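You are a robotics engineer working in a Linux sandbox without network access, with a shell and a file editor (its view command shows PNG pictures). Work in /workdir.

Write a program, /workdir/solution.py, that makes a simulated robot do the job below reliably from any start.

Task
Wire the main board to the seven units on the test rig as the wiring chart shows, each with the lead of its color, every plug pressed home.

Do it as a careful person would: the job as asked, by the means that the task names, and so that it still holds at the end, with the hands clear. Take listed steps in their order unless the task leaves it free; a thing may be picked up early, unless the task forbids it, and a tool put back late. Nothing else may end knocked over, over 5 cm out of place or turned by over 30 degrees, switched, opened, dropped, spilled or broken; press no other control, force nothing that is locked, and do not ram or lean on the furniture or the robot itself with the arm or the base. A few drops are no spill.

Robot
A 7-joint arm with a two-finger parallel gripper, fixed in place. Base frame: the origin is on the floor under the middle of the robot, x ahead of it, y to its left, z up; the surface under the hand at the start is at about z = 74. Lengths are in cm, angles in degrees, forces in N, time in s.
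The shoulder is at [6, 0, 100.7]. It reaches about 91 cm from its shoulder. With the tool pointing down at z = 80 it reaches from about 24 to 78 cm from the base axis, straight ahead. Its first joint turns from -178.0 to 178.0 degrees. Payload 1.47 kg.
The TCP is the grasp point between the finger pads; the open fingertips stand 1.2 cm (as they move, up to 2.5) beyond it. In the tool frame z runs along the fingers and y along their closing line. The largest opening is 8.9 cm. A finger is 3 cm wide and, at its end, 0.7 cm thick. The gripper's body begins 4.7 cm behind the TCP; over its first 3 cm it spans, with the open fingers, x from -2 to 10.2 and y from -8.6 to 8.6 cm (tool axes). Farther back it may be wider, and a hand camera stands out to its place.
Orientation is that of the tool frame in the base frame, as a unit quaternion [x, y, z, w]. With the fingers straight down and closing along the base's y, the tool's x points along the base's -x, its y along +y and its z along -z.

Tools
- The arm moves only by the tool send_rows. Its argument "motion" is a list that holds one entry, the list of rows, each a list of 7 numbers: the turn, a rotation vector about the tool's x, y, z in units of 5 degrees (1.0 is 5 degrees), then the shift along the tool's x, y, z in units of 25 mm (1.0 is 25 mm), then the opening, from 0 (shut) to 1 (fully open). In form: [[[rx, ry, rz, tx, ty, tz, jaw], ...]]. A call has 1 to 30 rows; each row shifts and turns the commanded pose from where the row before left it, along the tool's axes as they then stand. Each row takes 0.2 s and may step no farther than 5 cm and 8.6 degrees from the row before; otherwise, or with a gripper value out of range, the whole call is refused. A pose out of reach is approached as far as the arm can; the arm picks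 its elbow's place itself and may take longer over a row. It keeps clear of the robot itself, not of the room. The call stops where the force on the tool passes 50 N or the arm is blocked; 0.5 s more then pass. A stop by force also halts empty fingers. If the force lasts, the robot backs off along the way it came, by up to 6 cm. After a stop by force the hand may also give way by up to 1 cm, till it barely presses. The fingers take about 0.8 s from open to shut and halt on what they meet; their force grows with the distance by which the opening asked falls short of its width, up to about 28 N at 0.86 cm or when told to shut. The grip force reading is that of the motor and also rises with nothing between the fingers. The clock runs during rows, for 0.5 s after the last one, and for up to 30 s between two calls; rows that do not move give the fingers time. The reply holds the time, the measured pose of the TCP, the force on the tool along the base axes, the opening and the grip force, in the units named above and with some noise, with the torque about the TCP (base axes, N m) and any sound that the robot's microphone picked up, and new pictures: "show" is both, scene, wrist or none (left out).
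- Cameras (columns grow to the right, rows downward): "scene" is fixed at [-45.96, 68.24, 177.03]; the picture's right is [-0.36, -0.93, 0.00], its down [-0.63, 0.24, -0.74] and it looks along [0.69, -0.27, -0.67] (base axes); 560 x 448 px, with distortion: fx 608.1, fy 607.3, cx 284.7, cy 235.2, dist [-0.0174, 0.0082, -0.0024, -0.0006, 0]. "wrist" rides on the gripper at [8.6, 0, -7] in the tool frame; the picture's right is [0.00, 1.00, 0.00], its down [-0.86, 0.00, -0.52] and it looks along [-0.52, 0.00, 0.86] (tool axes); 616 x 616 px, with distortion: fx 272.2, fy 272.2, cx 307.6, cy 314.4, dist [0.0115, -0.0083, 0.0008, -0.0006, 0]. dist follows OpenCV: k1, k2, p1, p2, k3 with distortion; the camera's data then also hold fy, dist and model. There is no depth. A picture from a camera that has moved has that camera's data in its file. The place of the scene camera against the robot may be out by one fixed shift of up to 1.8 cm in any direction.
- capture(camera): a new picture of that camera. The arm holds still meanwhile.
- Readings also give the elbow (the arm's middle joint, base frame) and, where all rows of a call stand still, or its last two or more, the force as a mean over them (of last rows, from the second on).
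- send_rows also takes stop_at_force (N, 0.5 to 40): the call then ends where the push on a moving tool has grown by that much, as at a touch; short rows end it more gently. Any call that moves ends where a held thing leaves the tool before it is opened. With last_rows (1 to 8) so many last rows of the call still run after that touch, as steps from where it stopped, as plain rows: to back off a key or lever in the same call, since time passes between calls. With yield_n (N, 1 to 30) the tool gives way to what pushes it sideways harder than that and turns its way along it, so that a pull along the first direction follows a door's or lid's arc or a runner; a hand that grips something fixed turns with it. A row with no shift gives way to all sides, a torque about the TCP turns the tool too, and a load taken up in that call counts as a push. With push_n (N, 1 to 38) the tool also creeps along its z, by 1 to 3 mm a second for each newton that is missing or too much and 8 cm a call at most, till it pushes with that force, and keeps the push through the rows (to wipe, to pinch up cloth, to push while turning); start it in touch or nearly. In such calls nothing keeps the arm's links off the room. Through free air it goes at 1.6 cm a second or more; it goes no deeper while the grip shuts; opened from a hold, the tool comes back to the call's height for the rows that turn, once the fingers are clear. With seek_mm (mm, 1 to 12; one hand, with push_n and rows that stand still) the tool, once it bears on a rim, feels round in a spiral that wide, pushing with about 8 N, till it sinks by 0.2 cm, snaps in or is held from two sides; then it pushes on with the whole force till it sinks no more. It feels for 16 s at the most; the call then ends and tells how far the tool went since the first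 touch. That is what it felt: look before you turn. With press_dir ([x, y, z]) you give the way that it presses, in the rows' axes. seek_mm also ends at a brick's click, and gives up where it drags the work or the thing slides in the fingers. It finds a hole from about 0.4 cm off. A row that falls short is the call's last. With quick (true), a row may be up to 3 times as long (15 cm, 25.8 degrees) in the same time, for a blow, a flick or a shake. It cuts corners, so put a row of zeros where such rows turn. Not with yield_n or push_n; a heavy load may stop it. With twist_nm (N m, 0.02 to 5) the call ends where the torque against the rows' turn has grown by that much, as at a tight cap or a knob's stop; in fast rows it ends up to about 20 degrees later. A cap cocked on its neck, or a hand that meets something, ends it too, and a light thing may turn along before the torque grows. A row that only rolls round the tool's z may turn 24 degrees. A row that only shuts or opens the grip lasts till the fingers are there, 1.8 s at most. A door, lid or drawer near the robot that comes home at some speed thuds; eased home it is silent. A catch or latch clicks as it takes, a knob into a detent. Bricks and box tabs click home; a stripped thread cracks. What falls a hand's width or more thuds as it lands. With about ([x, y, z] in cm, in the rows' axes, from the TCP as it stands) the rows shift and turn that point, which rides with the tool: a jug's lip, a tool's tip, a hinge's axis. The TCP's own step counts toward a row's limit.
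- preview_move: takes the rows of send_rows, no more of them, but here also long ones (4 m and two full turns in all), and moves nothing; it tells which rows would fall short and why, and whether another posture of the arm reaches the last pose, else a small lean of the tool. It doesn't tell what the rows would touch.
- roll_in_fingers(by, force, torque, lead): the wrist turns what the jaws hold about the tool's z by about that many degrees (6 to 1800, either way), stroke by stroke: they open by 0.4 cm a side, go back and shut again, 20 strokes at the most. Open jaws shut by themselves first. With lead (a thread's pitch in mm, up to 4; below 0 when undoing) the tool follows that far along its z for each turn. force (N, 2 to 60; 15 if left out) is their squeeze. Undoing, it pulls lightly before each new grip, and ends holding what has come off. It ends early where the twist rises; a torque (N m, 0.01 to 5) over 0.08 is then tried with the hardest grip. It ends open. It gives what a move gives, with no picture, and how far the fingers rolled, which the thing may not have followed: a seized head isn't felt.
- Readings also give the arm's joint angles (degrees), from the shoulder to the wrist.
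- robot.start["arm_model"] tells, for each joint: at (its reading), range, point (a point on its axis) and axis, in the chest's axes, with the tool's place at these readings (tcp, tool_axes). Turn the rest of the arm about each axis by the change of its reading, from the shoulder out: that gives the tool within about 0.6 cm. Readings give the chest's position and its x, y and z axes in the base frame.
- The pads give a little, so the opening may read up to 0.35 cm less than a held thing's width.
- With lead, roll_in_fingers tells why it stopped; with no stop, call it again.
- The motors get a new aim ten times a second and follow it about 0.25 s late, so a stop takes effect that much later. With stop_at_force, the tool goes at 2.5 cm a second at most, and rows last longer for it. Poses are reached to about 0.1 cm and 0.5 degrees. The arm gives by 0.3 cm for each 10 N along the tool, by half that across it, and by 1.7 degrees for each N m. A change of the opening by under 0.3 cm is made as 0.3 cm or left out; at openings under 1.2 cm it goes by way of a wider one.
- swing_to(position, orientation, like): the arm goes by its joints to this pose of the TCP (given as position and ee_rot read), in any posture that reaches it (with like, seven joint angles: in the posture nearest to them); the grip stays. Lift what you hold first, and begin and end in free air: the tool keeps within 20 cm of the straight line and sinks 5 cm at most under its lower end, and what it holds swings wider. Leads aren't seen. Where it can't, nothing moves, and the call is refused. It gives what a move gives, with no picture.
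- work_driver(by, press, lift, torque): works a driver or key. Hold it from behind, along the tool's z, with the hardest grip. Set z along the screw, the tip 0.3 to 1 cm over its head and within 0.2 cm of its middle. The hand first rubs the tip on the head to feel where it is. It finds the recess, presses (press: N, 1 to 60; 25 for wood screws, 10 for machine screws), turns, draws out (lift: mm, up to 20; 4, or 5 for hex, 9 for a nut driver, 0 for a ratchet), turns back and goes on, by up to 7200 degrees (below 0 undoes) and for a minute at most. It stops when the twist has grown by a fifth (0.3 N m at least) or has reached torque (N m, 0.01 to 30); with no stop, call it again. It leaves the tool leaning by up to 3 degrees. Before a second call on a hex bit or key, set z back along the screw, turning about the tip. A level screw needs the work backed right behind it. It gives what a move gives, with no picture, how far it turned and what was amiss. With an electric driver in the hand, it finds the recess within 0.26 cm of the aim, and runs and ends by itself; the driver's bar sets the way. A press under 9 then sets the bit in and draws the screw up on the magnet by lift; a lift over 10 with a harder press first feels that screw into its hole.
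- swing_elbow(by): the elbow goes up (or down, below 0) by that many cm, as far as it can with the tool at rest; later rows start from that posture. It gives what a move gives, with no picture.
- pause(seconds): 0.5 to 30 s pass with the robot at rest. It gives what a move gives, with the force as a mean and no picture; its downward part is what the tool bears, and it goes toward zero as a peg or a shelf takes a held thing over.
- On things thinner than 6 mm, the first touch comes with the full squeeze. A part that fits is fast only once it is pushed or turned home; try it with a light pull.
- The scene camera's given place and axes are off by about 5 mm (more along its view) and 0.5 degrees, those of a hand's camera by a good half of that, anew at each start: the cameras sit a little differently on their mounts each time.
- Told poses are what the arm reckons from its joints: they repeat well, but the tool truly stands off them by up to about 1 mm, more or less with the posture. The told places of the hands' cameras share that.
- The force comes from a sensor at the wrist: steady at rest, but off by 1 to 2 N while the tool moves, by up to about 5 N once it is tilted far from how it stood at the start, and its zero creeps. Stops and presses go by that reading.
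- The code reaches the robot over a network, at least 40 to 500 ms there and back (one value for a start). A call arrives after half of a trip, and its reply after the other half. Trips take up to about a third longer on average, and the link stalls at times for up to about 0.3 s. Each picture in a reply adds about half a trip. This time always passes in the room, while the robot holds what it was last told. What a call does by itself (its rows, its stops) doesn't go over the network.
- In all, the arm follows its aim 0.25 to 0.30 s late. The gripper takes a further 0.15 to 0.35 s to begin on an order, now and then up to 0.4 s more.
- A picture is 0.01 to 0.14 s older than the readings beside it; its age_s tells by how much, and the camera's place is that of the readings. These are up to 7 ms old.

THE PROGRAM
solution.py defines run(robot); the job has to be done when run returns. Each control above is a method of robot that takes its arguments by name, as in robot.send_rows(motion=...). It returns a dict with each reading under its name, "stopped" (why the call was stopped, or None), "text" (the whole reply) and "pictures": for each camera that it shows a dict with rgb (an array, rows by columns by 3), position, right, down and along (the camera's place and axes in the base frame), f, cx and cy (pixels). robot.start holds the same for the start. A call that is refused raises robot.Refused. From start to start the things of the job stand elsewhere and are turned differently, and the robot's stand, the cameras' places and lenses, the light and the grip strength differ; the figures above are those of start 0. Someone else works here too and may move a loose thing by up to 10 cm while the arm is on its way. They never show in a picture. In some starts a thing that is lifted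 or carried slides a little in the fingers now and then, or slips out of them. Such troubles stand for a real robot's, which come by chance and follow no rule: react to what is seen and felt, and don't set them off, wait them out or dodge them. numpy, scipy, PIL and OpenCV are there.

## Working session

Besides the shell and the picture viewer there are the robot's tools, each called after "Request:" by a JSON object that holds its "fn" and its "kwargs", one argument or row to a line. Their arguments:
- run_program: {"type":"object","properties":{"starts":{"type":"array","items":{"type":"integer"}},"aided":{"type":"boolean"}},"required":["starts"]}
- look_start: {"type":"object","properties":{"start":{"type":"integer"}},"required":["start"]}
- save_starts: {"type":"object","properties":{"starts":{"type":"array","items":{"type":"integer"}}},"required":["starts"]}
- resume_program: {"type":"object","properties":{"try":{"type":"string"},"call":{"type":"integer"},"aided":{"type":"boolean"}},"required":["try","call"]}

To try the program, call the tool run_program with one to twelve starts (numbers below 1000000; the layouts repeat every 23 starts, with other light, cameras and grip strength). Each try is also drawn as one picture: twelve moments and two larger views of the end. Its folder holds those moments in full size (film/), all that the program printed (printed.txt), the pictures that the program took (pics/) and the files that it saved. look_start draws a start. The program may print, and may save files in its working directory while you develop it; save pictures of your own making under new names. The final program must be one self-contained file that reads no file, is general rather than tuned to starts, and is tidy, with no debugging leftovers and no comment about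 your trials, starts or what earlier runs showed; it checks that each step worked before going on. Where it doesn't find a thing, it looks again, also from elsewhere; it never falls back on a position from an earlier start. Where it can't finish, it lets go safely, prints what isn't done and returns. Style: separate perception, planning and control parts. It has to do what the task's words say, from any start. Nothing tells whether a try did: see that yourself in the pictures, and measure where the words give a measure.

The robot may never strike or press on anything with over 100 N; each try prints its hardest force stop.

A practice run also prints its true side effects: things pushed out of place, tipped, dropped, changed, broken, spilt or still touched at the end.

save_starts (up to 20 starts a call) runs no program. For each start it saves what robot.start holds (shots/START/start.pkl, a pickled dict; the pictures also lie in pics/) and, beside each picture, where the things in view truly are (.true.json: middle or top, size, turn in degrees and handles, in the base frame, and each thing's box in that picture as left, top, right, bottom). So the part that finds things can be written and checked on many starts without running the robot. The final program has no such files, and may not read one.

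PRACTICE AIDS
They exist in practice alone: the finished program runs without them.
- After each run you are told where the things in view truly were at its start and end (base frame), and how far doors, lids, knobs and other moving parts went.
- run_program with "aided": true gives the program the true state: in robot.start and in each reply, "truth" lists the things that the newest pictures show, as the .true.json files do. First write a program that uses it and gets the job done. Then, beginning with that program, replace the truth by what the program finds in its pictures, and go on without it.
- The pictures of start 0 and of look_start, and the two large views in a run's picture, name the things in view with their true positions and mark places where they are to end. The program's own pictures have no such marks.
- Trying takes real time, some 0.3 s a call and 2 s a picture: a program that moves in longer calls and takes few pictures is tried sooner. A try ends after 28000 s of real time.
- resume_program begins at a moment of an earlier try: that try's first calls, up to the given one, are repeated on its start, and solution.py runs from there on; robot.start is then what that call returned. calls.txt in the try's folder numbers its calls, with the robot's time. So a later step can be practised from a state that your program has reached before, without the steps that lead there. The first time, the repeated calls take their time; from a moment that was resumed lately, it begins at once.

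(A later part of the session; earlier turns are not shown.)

```bash
cd /workdir && cat src/b1_view.py src/b2_rig.py src/b3_chart.py
```

```text
# ---------------------------------------------------------------- perception: pictures

# Each lead's plastic in dim light: its range of hue in degrees and its least saturation; then how bright light
# shifts the hue and lowers the saturation. White is told apart otherwise.
HUES = {"red": (-14, 8, 0.52, 3, 0.12), "orange": (10, 33, 0.52, 8, 0.12), "yellow": (39, 62, 0.5, 6, 0.12),
        "green": (108, 141, 0.48, 0, 0.15), "blue": (218, 243, 0.54, -6, 0.06), "purple": (249, 295, 0.44, 0, 0.14)}


class View:
    """A picture with the camera that took it."""

    def __init__(self, picture, mount=None, rig=None):
        self.rgb, self.rig = picture["rgb"], rig
        self.matrix = np.array([[picture["f"], 0, picture["cx"]],
                                [0, picture.get("fy", picture["f"]), picture["cy"]], [0, 0, 1]])
        self.dist = np.array(picture.get("dist", np.zeros(5)), float)
        told = np.column_stack([picture["right"], picture["down"], picture["along"]])
        self.told = Pose(np.array(picture["position"], float), from_rotvec(rotvec(told)))
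        self.camera = self.told if mount is None else self.told @ mount
        self.hsv = cv2.cvtColor(cv2.GaussianBlur(self.rgb.astype(np.float32) / 255, (0, 0), 0.6), cv2.COLOR_RGB2HSV)
        self.kept = {}

    def layers(self, colour):
        """An image of four layers: likeness to a lead's colour, darkness, not hidden by the hand, not before the rig."""
        if colour not in self.kept:
            clear, plain = np.ones((2, *self.rgb.shape[:2]), np.float32)
            clear[520:] = 0
            if self.rig is not None:
                rows, cols = np.indices(plain.shape)[:, ::2, ::2]
                place = self.rig.into(self.on_level(np.column_stack([cols.ravel(), rows.ravel()]), BENCH_Z + 0.4))
                plain = cv2.resize(np.float32((abs(place[:, 0]) > 23) | (abs(place[:, 1] - 3.5) > 11)).reshape(rows.shape),
                                   plain.shape[::-1])
            self.kept[colour] = np.dstack([likeness(self, colour) * clear, darkness(self), clear, plain]).astype(np.float32)
        return self.kept[colour]

    def project(self, points, camera=None):
        """Pixels of points in the base frame; far outside the picture for what is behind the camera."""
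        local = (camera or self.camera).into(points)
        depth = np.maximum(local[..., 2], 1e-3)
        x, y = local[..., 0] / depth, local[..., 1] / depth
        k1, k2, p1, p2, k3 = self.dist
        r2 = np.minimum(x * x + y * y, 3.0)
        gain = 1 + r2 * (k1 + r2 * (k2 + r2 * k3))
        bent = np.stack([x * gain + 2 * p1 * x * y + p2 * (r2 + 2 * x * x),
                         y * gain + p1 * (r2 + 2 * y * y) + 2 * p2 * x * y], axis=-1)
        return np.clip(bent * np.diag(self.matrix)[:2] + self.matrix[:2, 2], -9999, 9999)

    def rays(self, pixels):
        flat = cv2.undistortPoints(np.asarray(pixels, float).reshape(-1, 1, 2), self.matrix, self.dist)[:, 0]
        return unit(np.column_stack([flat, np.ones(len(flat))]) @ self.camera.R.T)

    def on_level(self, pixels, z):
        """Where the pixels' rays meet the level plane at height z."""
        rays = self.rays(pixels)
        return self.camera.p + rays * (z - self.camera.p[2]) / np.minimum(rays[:, 2:], -1e-3)

    def scale(self, points):
        """Pixels per cm at these points."""
        return self.matrix[0, 0] / np.maximum(self.camera.into(points)[..., 2], 1.0)

    def sample(self, image, points):
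        """The image's values at a 2-D array of points; 0 outside the picture."""
        pixels = self.project(points).astype(np.float32)
        return cv2.remap(image, pixels[..., 0], pixels[..., 1], cv2.INTER_LINEAR)


def grid(frame, xs, ys):
    """Points in the frame's x-y plane; rows follow ys and columns follow xs."""
    x, y = np.meshgrid(xs, ys)
    return frame.out(np.stack([x, y, np.zeros_like(x)], axis=-1))


def hue_mask(hsv, low, high, saturation):
    return ((hsv[..., 0] - low) % 360 <= high - low) & (hsv[..., 1] >= saturation) & (hsv[..., 2] > 0.06)


def disc(radius):
    return cv2.getStructuringElement(cv2.MORPH_ELLIPSE, (2 * radius + 1, 2 * radius + 1))


def locate_board(view):
    """The rig's rough frame from the green main board in one picture, and how well the board shows."""
    pitch = 0.5
    xs, ys = np.arange(0, 100, pitch), np.arange(-80, 80, pitch)
    green = hue_mask(view.hsv, 115, 180, 0.35).astype(np.float32)
    flat = view.sample(green, grid(Pose(UP * (BENCH_Z + 1.8), np.eye(3)), xs, ys))
    offsets = grid(Pose(np.zeros(3), np.eye(3)), *[np.arange(-19, 19.1, pitch)] * 2)
    found = []
    for angle in range(0, 180, 3):
        beyond = np.maximum(abs(offsets @ level(angle)) - 14, abs(offsets @ level(angle + 90)) - 4.5)
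        inside, ring = beyond < 0, (beyond > 0.5) & (beyond < 3.5)
        scores = cv2.filter2D(flat, -1, inside / inside.sum() - 2 * ring / ring.sum(), borderType=cv2.BORDER_CONSTANT)
        _, score, _, (col, row) = cv2.minMaxLoc(scores)
        middle = np.array([xs[col], ys[row], BENCH_Z])
        facing = angle if level(angle + 90) @ middle > 0 else angle + 180
        found.append((Pose(middle + 1.8 * level(facing + 90), turn(UP, facing)), score))
    return max(found, key=lambda item: item[1])


# ---------------------------------------------------------------- perception: the rig

# The rig's frame: origin on the bench under J4, x along the row toward J7, y toward the units.
# The board's sockets come first, from J1 on; then the units' sockets, in the same direction.
COUNT = 7
SOCKETS = np.array([[3.6 * (i - 3), 0.0, 3.8] for i in range(COUNT)] +
                   [[6.4 * (i - 3), 6.8, 3.4] for i in range(COUNT)])
PATCH_PITCH = 0.05


def on_rig(rig, place):
    along, away, _ = rig.into(place)
    return abs(along) < 23 and -7.5 < away < 14.5


def grey(view):
    return view.rgb.astype(np.float32).mean(axis=2)


def peak(scores):
    """The column and row of the highest score, to a fraction of a pixel, and that score."""
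    _, best, _, (col, row) = cv2.minMaxLoc(scores)
    place = np.array([col, row], float)
    if 0 < col < scores.shape[1] - 1 and 0 < row < scores.shape[0] - 1:
        for axis, (a, b) in enumerate((scores[row, [col - 1, col + 1]], scores[[row - 1, row + 1], col])):
            place[axis] += 0.5 * (a - b) / min(a - 2 * best + b, -1e-9)
    return place, best


def align_row(view, rig):
    """The rig's frame, refined by the row of white sockets, and how well they match."""
    pitch, reach = 0.1, 4.0
    xs, ys = np.arange(-13.2, 13.25, pitch), np.arange(-1.8, 1.85, pitch)
    x, y = np.meshgrid((xs + 1.8) % 3.6 - 1.8, ys)
    pattern = (np.maximum(abs(x), abs(y)) < 1.25) & (np.hypot(x, y) > 0.4) & (abs(xs) < 12.2)
    whiteness = view.rgb.min(axis=2).astype(np.float32)
    found = []
    for angle in np.arange(-7.0, 7.1, 1.0):
        frame = rig @ Pose(UP * SOCKETS[0, 2], turn(UP, angle))
        flat = view.sample(whiteness, grid(frame, np.arange(xs[0] - reach, xs[-1] + reach, pitch),
                                           np.arange(ys[0] - reach, ys[-1] + reach, pitch)))
        place, score = peak(cv2.matchTemplate(flat, pattern.astype(np.float32), cv2.TM_CCOEFF_NORMED))
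        found.append((Pose(frame.out(np.r_[place * pitch - reach, -SOCKETS[0, 2]]), frame.R), score))
    return max(found, key=lambda item: item[1])


def mouth_pattern(on_board, slot):
    """What a socket's mouth looks like: dark in white on the board, a bright rim in black at a unit."""
    x, y = np.meshgrid(*[np.arange(-0.95, 0.96, PATCH_PITCH)] * 2)
    beyond = np.maximum(abs(x) - 0.33, abs(y) - 0.72) if slot else np.hypot(x, y) - 0.34
    pattern = beyond > 0 if on_board else np.where(beyond > 0.06, 0.35, np.where(beyond > -0.03, 1.0, 0.0))
    return cv2.GaussianBlur(pattern.astype(np.float32), (0, 0), 1.2)


def spot_mouths(view, rig, reach):
    """For each socket mouth seen near its expected place: its number, its pixel and whether it is a slot."""
    image, spots = grey(view), []
    steps = np.arange(-0.95 - reach, 0.96 + reach, PATCH_PITCH)
    for index, place in enumerate(SOCKETS):
        frame = rig @ Pose(place, np.eye(3))
        if view.scale(frame.p) < 9:
            continue
        patch = view.sample(image, grid(frame, steps, steps))
        matches = [peak(cv2.matchTemplate(patch, mouth_pattern(index < COUNT, slot), cv2.TM_CCOEFF_NORMED))
                   for slot in (False, True)]
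        slot = bool(matches[1][1] > matches[0][1])
        shift, score = matches[slot]
        if score > (0.8 if index < COUNT else 0.55):
            spots.append((index, view.project(frame.out(np.r_[shift * PATCH_PITCH - reach, 0])), slot))
    return spots


def calibrate(views, rig):
    """The rig's frame and the hand camera's mounting error from views in different wrist poses.

    Also returns each socket's balance of votes for being a slot, and how many views agree with the result."""
    def unpack(x):
        return rig @ Pose(x[:3], turn(UP, x[3])), Pose(x[4:7], from_rotvec(np.radians(x[7:10])))

    def misses(x):
        frame, mount = unpack(x)
        return [view.project(frame.out(SOCKETS[index]), view.told @ mount) - pixel for view, index, pixel, _ in spots]

    def residuals(x):
        return np.r_[np.ravel(misses(x)), x[4:7] / 0.3, x[7:10] / 0.3]

    x = np.zeros(10)
    for reach in (0.9, 0.5):
        frame, mount = unpack(x)
        for view in views:
            view.camera = view.told @ mount
        spots = [(view, *spot) for view in views for spot in spot_mouths(view, frame, reach)]
        x = least_squares(residuals, x, loss="soft_l1", f_scale=0.7).x
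    frame, mount = unpack(x)
    good = [spot for spot, miss in zip(spots, misses(x)) if np.linalg.norm(miss) < 2.5]
    slots = [sum(1 if slot else -1 for _, index, _, slot in good if index == i) for i in range(len(SOCKETS))]
    for view in views:
        view.camera = view.told @ mount
    return frame, mount, slots, sum(sum(spot[0] is view for spot in good) >= 5 for view in views)



# ---------------------------------------------------------------- perception: the wiring chart

# The chart's frame: origin in the middle of its lower edge, x to the right, y up its face.
CHART_ROWS = 24.4 - 3.64 * np.arange(COUNT)


def standardised(image):
    image = image.astype(np.float32) - image.mean()
    return image / (np.linalg.norm(image) + 1e-6)


def chart_pattern(xs, ys):
    """How white the chart is where, leaving aside what its rows say."""
    x, y = np.meshgrid(xs, ys)
    rise = (y[..., None] - CHART_ROWS)
    pattern = np.where((abs(x) < 21) & (y > 0) & (y < 30), 1.0, 0.3)
    for left, right, middle, half, shade in ((-19.7, -14.1, 0, 1.5, 0.25), (-14.1, 5, -0.75, 0.5, 0.3),
                                             (-9, 0, 0.7, 0.6, 0.7), (8, 16.5, 0, 0.9, 0.6)):
        pattern[(x > left) & (x < right) & (abs(rise - middle).min(axis=2) < half)] = shade
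    pattern[(abs(x + 0.9) < 18.3) & (abs(y - 28.2) < 1.2)] = 0.55
    return cv2.GaussianBlur(pattern.astype(np.float32), (0, 0), 1.0)


def locate_chart(view, rig):
    """The chart's frame behind the rig, and how well it matches."""
    def frame(x):
        return rig @ Pose(np.r_[x[:2], 0], turn(UP, x[2]) @ turn([1, 0, 0], 60))

    pitch, reach = 0.33, 18.0
    xs, ys = np.arange(-23, 23, pitch), np.arange(-1, 32, pitch)
    pattern = chart_pattern(xs, ys)
    whiteness = cv2.GaussianBlur(view.rgb.min(axis=2).astype(np.float32), (0, 0), 2.0)
    found = []
    for depth, yaw in itertools.product(np.arange(14, 36, 1.0), np.arange(-24, 25, 3.0)):
        flat = view.sample(whiteness, grid(frame([0, depth, yaw]), np.arange(xs[0] - reach, xs[-1] + reach, pitch), ys))
        place, score = peak(cv2.matchTemplate(flat, pattern, cv2.TM_CCOEFF_NORMED))
        found.append((score, np.r_[([0, depth, 0] + (place[0] * pitch - reach) * level(yaw))[:2], yaw]))

    def misses(x):
        return (standardised(view.sample(whiteness, grid(frame(x), xs, ys))) - standardised(pattern)).ravel()

    def slopes(x):
        return np.column_stack([misses(x + step) - misses(x - step) for step in 0.1 * np.eye(3)]) / 0.2

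    best = least_squares(misses, max(found, key=lambda item: item[0])[1], slopes, max_nfev=30)
    return frame(best.x), 1 - best.cost


def word(view, frame, half_width, half_height):
    """The word printed round the frame's origin, cut to its ink and brought to one size."""
    patch = view.sample(grey(view), grid(frame, np.linspace(-half_width, half_width, 240),
                                         np.linspace(half_height, -half_height, 56)))
    ink = 1 - patch / (cv2.dilate(patch, np.ones((56, 25), np.uint8)) + 1)
    ink /= np.percentile(ink, 97) + 1e-3
    cols = np.flatnonzero(ink[18:38].max(axis=0) > 0.6)
    inked = ink[:, 60:180].mean(axis=1) > 0.2
    rows = np.flatnonzero(inked & (np.cumsum(~inked) == np.cumsum(~inked)[28]))
    if len(cols) < 20 or len(rows) < 8:
        return np.zeros((16, 96), np.float32)
    cut = cv2.resize(ink[rows[0]:rows[-1] + 1, cols[0]:cols[-1] + 1], (96, 16), interpolation=cv2.INTER_AREA)
    return standardised(cv2.GaussianBlur(cut, (0, 0), 1.2))


def read_chart(chart_view, chart, rig_view, rig):
    """For each board socket its lead's colour and its unit's place in the row, and how sure that is."""
    names = list(HUES) + ["white"]
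    shares = np.zeros((COUNT, len(names)))
    for row, y in enumerate(CHART_ROWS):
        bar = chart_view.sample(chart_view.rgb.astype(np.float32) / 255,
                                grid(chart, np.linspace(-12, 3, 40), y - 0.75 + np.linspace(-0.15, 0.15, 3)))
        hsv = cv2.cvtColor(bar, cv2.COLOR_RGB2HSV)
        shares[row] = [hue_mask(hsv, low - 4, high + 4, 0.35).mean() for low, high, *_ in HUES.values()] + \
                      [(hsv[..., 1] < 0.25).mean()]
    charted = [word(chart_view, chart @ Pose(np.array([12.2, y, 0]), np.eye(3)), 6.7, 1.2) for y in CHART_ROWS]
    labels = [word(rig_view, rig @ Pose(place - [0, 2.35, 0], np.eye(3)), 2.92, 0.68) for place in SOCKETS[COUNT:]]
    alike = np.array([[(first * second).sum() for second in labels] for first in charted])
    rows, colours = linear_sum_assignment(-shares)
    units = linear_sum_assignment(-alike)[1]
    rivals = np.where(np.eye(COUNT, dtype=bool)[units], -1, alike).max(axis=1)
    return ([(names[colour], int(place)) for colour, place in zip(colours, units)],
            min(shares[rows, colours].min() / 2, np.sort(alike[rows, units] - rivals)[1]))
```

```bash
cd /workdir && cat src/b4_plug.py
```

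```text
# ---------------------------------------------------------------- perception: plugs and leads

# A plug's frame: origin in the middle of its body, z toward its pin, y across its wider faces.
ROUND_BODY, FLAT_BODY = np.array([0.7, 0.7, 1.2]), np.array([0.6, 0.9, 1.2])
PIN_LENGTH, BOOT_LENGTH = 0.9, 0.9
# The motions that a fit may use, as shifts along and turns about the plug's own axes.
ANY_WAY, SLIDING = np.eye(6), np.eye(6)[1:4]
IN_SOCKET = np.array([[0, 0, 1, 0, 0, 0], [0, 1.5, 0, 1, 0, 0], [-1.5, 0, 0, 0, 1, 0], [0, 0, 0, 0, 0, 1]])

Lead = namedtuple("Lead", "colour body board unit")


def ramp(values, zero, one):
    return np.clip((values - zero) / (one - zero), 0, 1)


def likeness(view, colour):
    """How much each pixel looks like a lead's plastic, from 0 to 1."""
    hue, saturation, value = np.moveaxis(view.hsv, 2, 0)
    if colour != "white":
        low, high, least, drift, fade = HUES[colour]
        return (ramp(abs(wrap(hue - (low + high) / 2 - drift * ramp(value, 0.6, 1.0))) - (high - low) / 2, 3, -3)
                * ramp(saturation - least + fade * ramp(value, 0.3, 0.75), -0.1, 0.1) * ramp(value, 0.04, 0.08))
    bench = hue_mask(view.hsv, 185, 220, 0.1).astype(np.float32) + 1e-6
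    around = cv2.blur(np.dstack([saturation * bench, value * bench, bench]), (61, 61))
    tint, shine = around[..., 0] / around[..., 2], around[..., 1] / around[..., 2]
    bluish = abs(wrap(hue - 205)) < 70
    return (ramp(saturation / np.where(bluish, np.clip(tint, 0.12, 0.4), 0.4), 0.65, 0.35)
            * ramp(value / (shine + 1e-3), 0.3, 0.5)).astype(np.float32)


def darkness(view):
    """How much each pixel looks like a plug's black boot, from 0 to 1."""
    value = view.hsv[..., 2]
    around = cv2.morphologyEx(value, cv2.MORPH_CLOSE, np.ones((31, 31), np.uint8))
    return ramp(value / np.clip(around, 0.1, 0.6), 0.55, 0.2)


def coverage(rgb, alike, pitch):
    """The share of each pixel that a plug covers, from the mix of its colour with the bench's."""
    inner = cv2.erode(np.uint8(alike > 0.8), disc(round(0.2 / pitch))) > 0
    if min(inner.sum(), (alike < 0.2).sum()) < 3:
        return alike
    colours = [np.median(rgb[inner], axis=0), np.median(rgb[alike < 0.2], axis=0)]
    own, bench = np.moveaxis(np.maximum(rgb @ np.linalg.pinv(colours), 0), 2, 0)
    share = np.maximum(own / (own + bench + 0.03), own / np.maximum(cv2.dilate(own, disc(round(0.2 / pitch))), 0.4))
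    return ramp(share, 0.25, 0.75) * cv2.dilate(alike, disc(round(0.45 / pitch)))


def ray_gap(origins, rays, half):
    """By how much each ray passes outside a box round the origin; below 0 where it goes through."""
    a, b = [1, 2, 0], [2, 0, 1]
    first, second = rays[a], rays[b]
    gaps = abs(origins[a] * second - origins[b] * first) - half[a, None] * abs(second) - half[b, None] * abs(first)
    return (gaps / np.sqrt(first ** 2 + second ** 2 + 1e-9)).max(axis=0)


class Outline:
    """The pictures round one place, against which a plug's pose is scored and fitted."""

    def __init__(self, views, lead, centre, pitch):
        self.lead, self.pitch = lead, pitch
        steps = np.arange(-2.9, 2.91, pitch)
        parts = []
        for view in views:
            points = grid(Pose(centre, axes(centre - view.camera.p, view.camera.R[:, 0])), steps, steps)
            blur = 0.5 * pitch * view.scale(centre)
            layers, rgb = (view.sample(cv2.GaussianBlur(image, (0, 0), blur), points)
                           for image in (view.layers(lead.colour), np.float32(view.rgb) / 255))
            if pitch < 0.1 and lead.colour != "white":
                layers[..., 0] += layers[..., 3] * (coverage(rgb, layers[..., 0].copy(), pitch) - layers[..., 0])
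            rays = unit(points.reshape(-1, 3) - view.camera.p)
            soft = np.hypot(0.7 * pitch, 0.8 / view.scale(centre))
            parts.append(np.column_stack([layers.reshape(-1, 4), rays, np.tile(np.r_[view.camera.p, soft], (len(rays), 1))]))
        table = np.vstack(parts)
        table = table[table[:, 2] > 0.99].T.astype(np.float32)
        self.colour, self.dark, _, self.plain = table[:4]
        self.rays, self.origins, self.soft = table[4:7], table[7:10], table[10]

    def draw(self, pose):
        """Where a plug in this pose shows its colour, its boot and its pin, and each ray's gap to its body."""
        R, body = pose.R.T.astype(np.float32), self.lead.body
        origins, rays = R @ (self.origins - pose.p[:, None].astype(np.float32)), R @ self.rays

        def cover(along, half, rounding):
            gap = ray_gap(origins - np.float32([[0], [0], [along]]), rays, np.float32(half) - rounding) - rounding
            return 0.5 - 0.5 * np.tanh(gap / (1.2 * self.soft)), gap

        shell, gap = cover(0, body, 0.25)
        boot = cover(-body[2] - BOOT_LENGTH / 2, [0.33, 0.33, BOOT_LENGTH / 2], 0.25)[0]
        pin = cover(body[2] + PIN_LENGTH / 2, [*np.where(body[:2] > 0.8, 0.6, 0.2), PIN_LENGTH / 2], 0.12)[0]
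        cord = cover(-body[2] - BOOT_LENGTH - 0.5, [0.2, 0.2, 0.6], 0.15)[0]
        boot = boot * (1 - np.where(origins[2] > -body[2], shell, cord * (origins[2] < -body[2] - BOOT_LENGTH)))
        pin = pin * (1 - shell * (origins[2] < body[2]))
        return np.maximum(shell * (1 - pin), cord) * (1 - boot), boot, pin, gap

    def misses(self, pose):
        """Colour missing inside the body, colour beyond it before the bare bench, and light on the boot."""
        shell, boot, pin, _ = self.draw(pose)
        excused = np.maximum(1 - self.plain, pin) if self.lead.colour == "white" else 0.7 * (1 - self.plain)
        colour = (shell - self.colour) * np.where(shell < self.colour, 1 - excused, 1)
        return self.pitch * np.r_[colour, 0.7 * np.maximum(boot - self.dark, 0)]

    def cost(self, pose):
        return float((self.misses(pose) ** 2).sum())

    def fit(self, pose, freedom, rounds, height=None):
        """The best pose near this one; with `height`, its lowest point stays that far over the bench."""
        def nudged(step):
            moved = pose @ Pose(step[:3], from_rotvec(step[3:]))
            return moved if height is None else moved.moved(UP * (height - hover(self.lead, moved)))

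        for _ in range(rounds):
            misses = self.misses(nudged(np.zeros(6)))
            slopes = np.array([self.misses(nudged(0.02 * step)) - misses for step in freedom]) / 0.02
            pose = nudged(-np.linalg.solve(slopes @ slopes.T + 0.02 * np.eye(len(freedom)), slopes @ misses) @ freedom)
        return pose

    def quality(self, pose):
        """Near 1 where the colour fills the outline and ends at it, and the boot is dark."""
        shell, boot, _, gap = self.draw(pose)
        inside, ring = (shell > 0.8) & (gap < 0), ((gap > 0.15) & (gap < 0.5)) * (0.1 + self.plain)
        if inside.sum() * self.pitch ** 2 < 1.0:
            return 0.0
        pale = ((boot > 0.6) * (1 - self.dark)).sum() / ((boot > 0.6).sum() + 0.1 / self.pitch ** 2)
        return float(self.colour[inside].mean() - (self.colour * ring).sum() / (ring.sum() + 1e-3) - 0.3 * pale)


def hover(lead, plug):
    """How high a plug's lowest point is over the bench."""
    slopes = abs(plug.R[2])
    body, tip = slopes @ lead.body, -plug.R[2, 2] * (lead.body[2] + PIN_LENGTH) + 0.15
    return plug.p[2] - max(body, tip) - BENCH_Z


def plug_axes(yaw, pitch=0.0, roll=0.0):
    """A plug that points along a heading, dipped by `pitch`; without roll its x is up."""
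    return axes(level(yaw), UP) @ turn([0, 1, 0], -pitch) @ turn(UP, roll)


def fit_lying(view, lead, centre):
    """The pose of a plug that lies flat near a place, and its quality."""
    rough = Outline([view], lead, centre, 0.2)
    guesses = sorted((Pose(centre, plug_axes(yaw)) for yaw in range(0, 360, 20)), key=rough.cost)
    best = min((rough.fit(guess, SLIDING, 5) for guess in guesses[:2]), key=rough.cost)
    fine = Outline([view], lead, best.p, 0.09)
    pose = fine.fit(best, SLIDING, 5)
    return pose, fine.quality(pose)


def fit_standing(views, lead, centre):
    """The pose of a plug in whatever attitude near a place, and its quality."""
    rough = Outline(views, lead, centre, 0.2)
    guesses = sorted((Pose(centre, plug_axes(*angles))
                      for angles in itertools.product(range(0, 360, 20), (0, 30, 60), (0, 45, 90, 135))), key=rough.cost)
    pose = min((rough.fit(guess, ANY_WAY, 5) for guess in guesses[:10]), key=lambda fit: rough.cost(fit) + max(fit.R[2, 2], 0))
    fine = Outline(views, lead, pose.p, 0.09)
    pose = fine.fit(pose, ANY_WAY, 4)
    height = 0.0 if hover(lead, pose) < 0.35 else None
    pose = min((fine.fit(pose.turned(UP, roll), ANY_WAY, 6, height) for roll in (0, 45, 90, 135)), key=fine.cost)
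    if height is not None and abs(pose.R[2, 2]) < 0.1:
        flat = fine.fit(Pose(pose.p, plug_axes(heading(pose.R[:, 2]))), SLIDING, 5, height)
        pose = flat if fine.cost(flat) < fine.cost(pose) + 0.25 * len(views) else pose
    return pose, fine.quality(pose)


def follow_plug(view, lead, plug, width):
    """A known plug's pose after a small shift over the bench; None if it no longer shows there.

    `width` is the size of its body along the pose's y."""
    lead = lead._replace(body=np.array([lead.body[:2].sum() - width / 2, width / 2, lead.body[2]]))
    pose = plug
    for pitch in (0.25, 0.09):
        outline = Outline([view], lead, pose.p, pitch)
        pose = outline.fit(pose, SLIDING, 5, hover(lead, plug))
    return pose if outline.quality(pose) > 0.45 and np.linalg.norm(pose.p - plug.p) < 1.5 else None


def fit_seated(views, lead, seat):
    """The pose of a plug that should stand in its socket, and its quality."""
    rough, fine = (Outline(views, lead, seat.p, pitch) for pitch in (0.2, 0.1))
    pose = fine.fit(min((rough.fit(seat.turned(UP, roll), IN_SOCKET, 3)
                         for roll in ((0,) if lead.body is FLAT_BODY else (0, 30, 60))), key=rough.cost), IN_SOCKET, 5)
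    return pose, fine.quality(pose)


def blobs(view, lead, z):
    """The pixels at which something of the lead's colour and of a plug's size shows, about at height z."""
    mask = view.layers(lead.colour)[..., 0] > 0.5
    depth = cv2.distanceTransform(mask.astype(np.uint8), cv2.DIST_L2, 5)
    peaks = (depth >= cv2.dilate(depth, disc(5))) & (depth > 1.9)
    if not peaks.any():
        return []
    pixels = np.argwhere(peaks)[:, ::-1]
    scales = view.scale(view.on_level(pixels, z))
    radii = depth[peaks] / scales
    found = []
    for index in np.argsort(-radii):
        pixel, scale = pixels[index], scales[index]
        if 0.42 < radii[index] < 1.7 and all(np.linalg.norm(pixel - other) > 1.8 * scale for other in found):
            near = np.argwhere(depth > 0.6 * radii[index] * scale)[:, ::-1]
            found.append(near[np.linalg.norm(near - pixel, axis=1) < 1.5 * scale].mean(axis=0))
    return found


def crossing(first, first_ray, second, second_ray):
    """The point at which two rays come nearest, and how far apart they are there."""
    depths = np.linalg.lstsq(np.column_stack([first_ray, -second_ray]), second - first, rcond=None)[0]
    a, b = first + depths[0] * first_ray, second + depths[1] * second_ray
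    return (a + b) / 2, float(np.linalg.norm(a - b))


def lying_plugs(view, lead, allowed):
    """The lead's plugs that one view shows on the bench, the clearest first."""
    found = []
    for pixel in blobs(view, lead, BENCH_Z + 0.7):
        place = view.on_level([pixel], BENCH_Z + lead.body[0])[0]
        if allowed(place, view):
            found.append(fit_lying(view, lead, place))
    return distinct(found, 0.6)


def standing_plugs(views, lead, allowed):
    """The lead's plugs in whatever attitude, from two views, the clearest first.

    Parts of the rig can look much like a plug, so one that lies there has to show more clearly."""
    rays = [[view.rays([pixel])[0] for pixel in blobs(view, lead, BENCH_Z + 1.2)] for view in views]
    found = []
    for first, second in itertools.product(*rays):
        place, miss = crossing(views[0].camera.p, first, views[1].camera.p, second)
        if miss < 0.8 and -0.3 < place[2] - BENCH_Z < 10 and all(allowed(place, view) for view in views):
            found.append(fit_standing(views, lead, place))
    return distinct([(pose, quality - 0.17 * on_rig(views[0].rig, pose.p))
                     for pose, quality in found if allowed(pose.p, views[0])], 0.55)


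def distinct(found, least):
    kept = []
    for pose, quality in sorted(found, key=lambda item: -item[1]):
        if quality > least and all(np.linalg.norm(pose.p - other.p) > 1.5 for other in kept):
            kept.append(pose)
    return kept[:2]


def foreign(view, others, points):
    """How much each of these points looks like one of the other leads, leaving aside the grey fringes of things."""
    shown = [cv2.morphologyEx(view.layers(other.colour)[..., 0], cv2.MORPH_OPEN,
                              np.ones((2, 2) if other.colour == "white" else (1, 1))) for other in others]
    return np.max([view.sample(image, points) for image in shown] + [0 * points[..., 0]], axis=0)


def crowded(view, plug, others):
    """Whether another lead lies where the fingers would come down beside this plug."""
    floor = Pose(np.r_[plug.p[:2], BENCH_Z + 0.3], axes(UP, plug.R[:, 2]))
    return foreign(view, others, grid(floor, np.arange(-1.8, 0.8, 0.1), np.arange(-2.3, 2.31, 0.1))).mean() > 0.025


def buried_length(view, lead, ends, others):
    """For how many cm other leads lie over the cord between these two plugs."""
    pitch = 0.15
    first, last = (end.out([0, 0, -2.2]) * [1, 1, 0] + UP * (BENCH_Z + 0.25) for end in ends)
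    points = grid(Pose(first, axes(UP, last - first)), np.arange(0, np.linalg.norm(last - first) + pitch, pitch),
                  np.arange(-60, 61) * pitch)
    own = view.sample(view.layers(lead.colour), points)[..., 0]
    rows = np.arange(len(own))
    bends = 0.05 * (rows[:, None] - rows) ** 2.0
    cost, buried = 0.3 * abs(rows - 60.0), np.zeros(len(rows))
    for shown, covered in zip(own.T, np.maximum(foreign(view, others, points) - own, 0).T):
        origin = np.argmin(cost + bends, axis=1)
        cost, buried = cost[origin] + bends[rows, origin] + 1 - shown, buried[origin] + covered * pitch
    return float(buried[np.argmin(cost + 0.3 * abs(rows - 60.0))])
```

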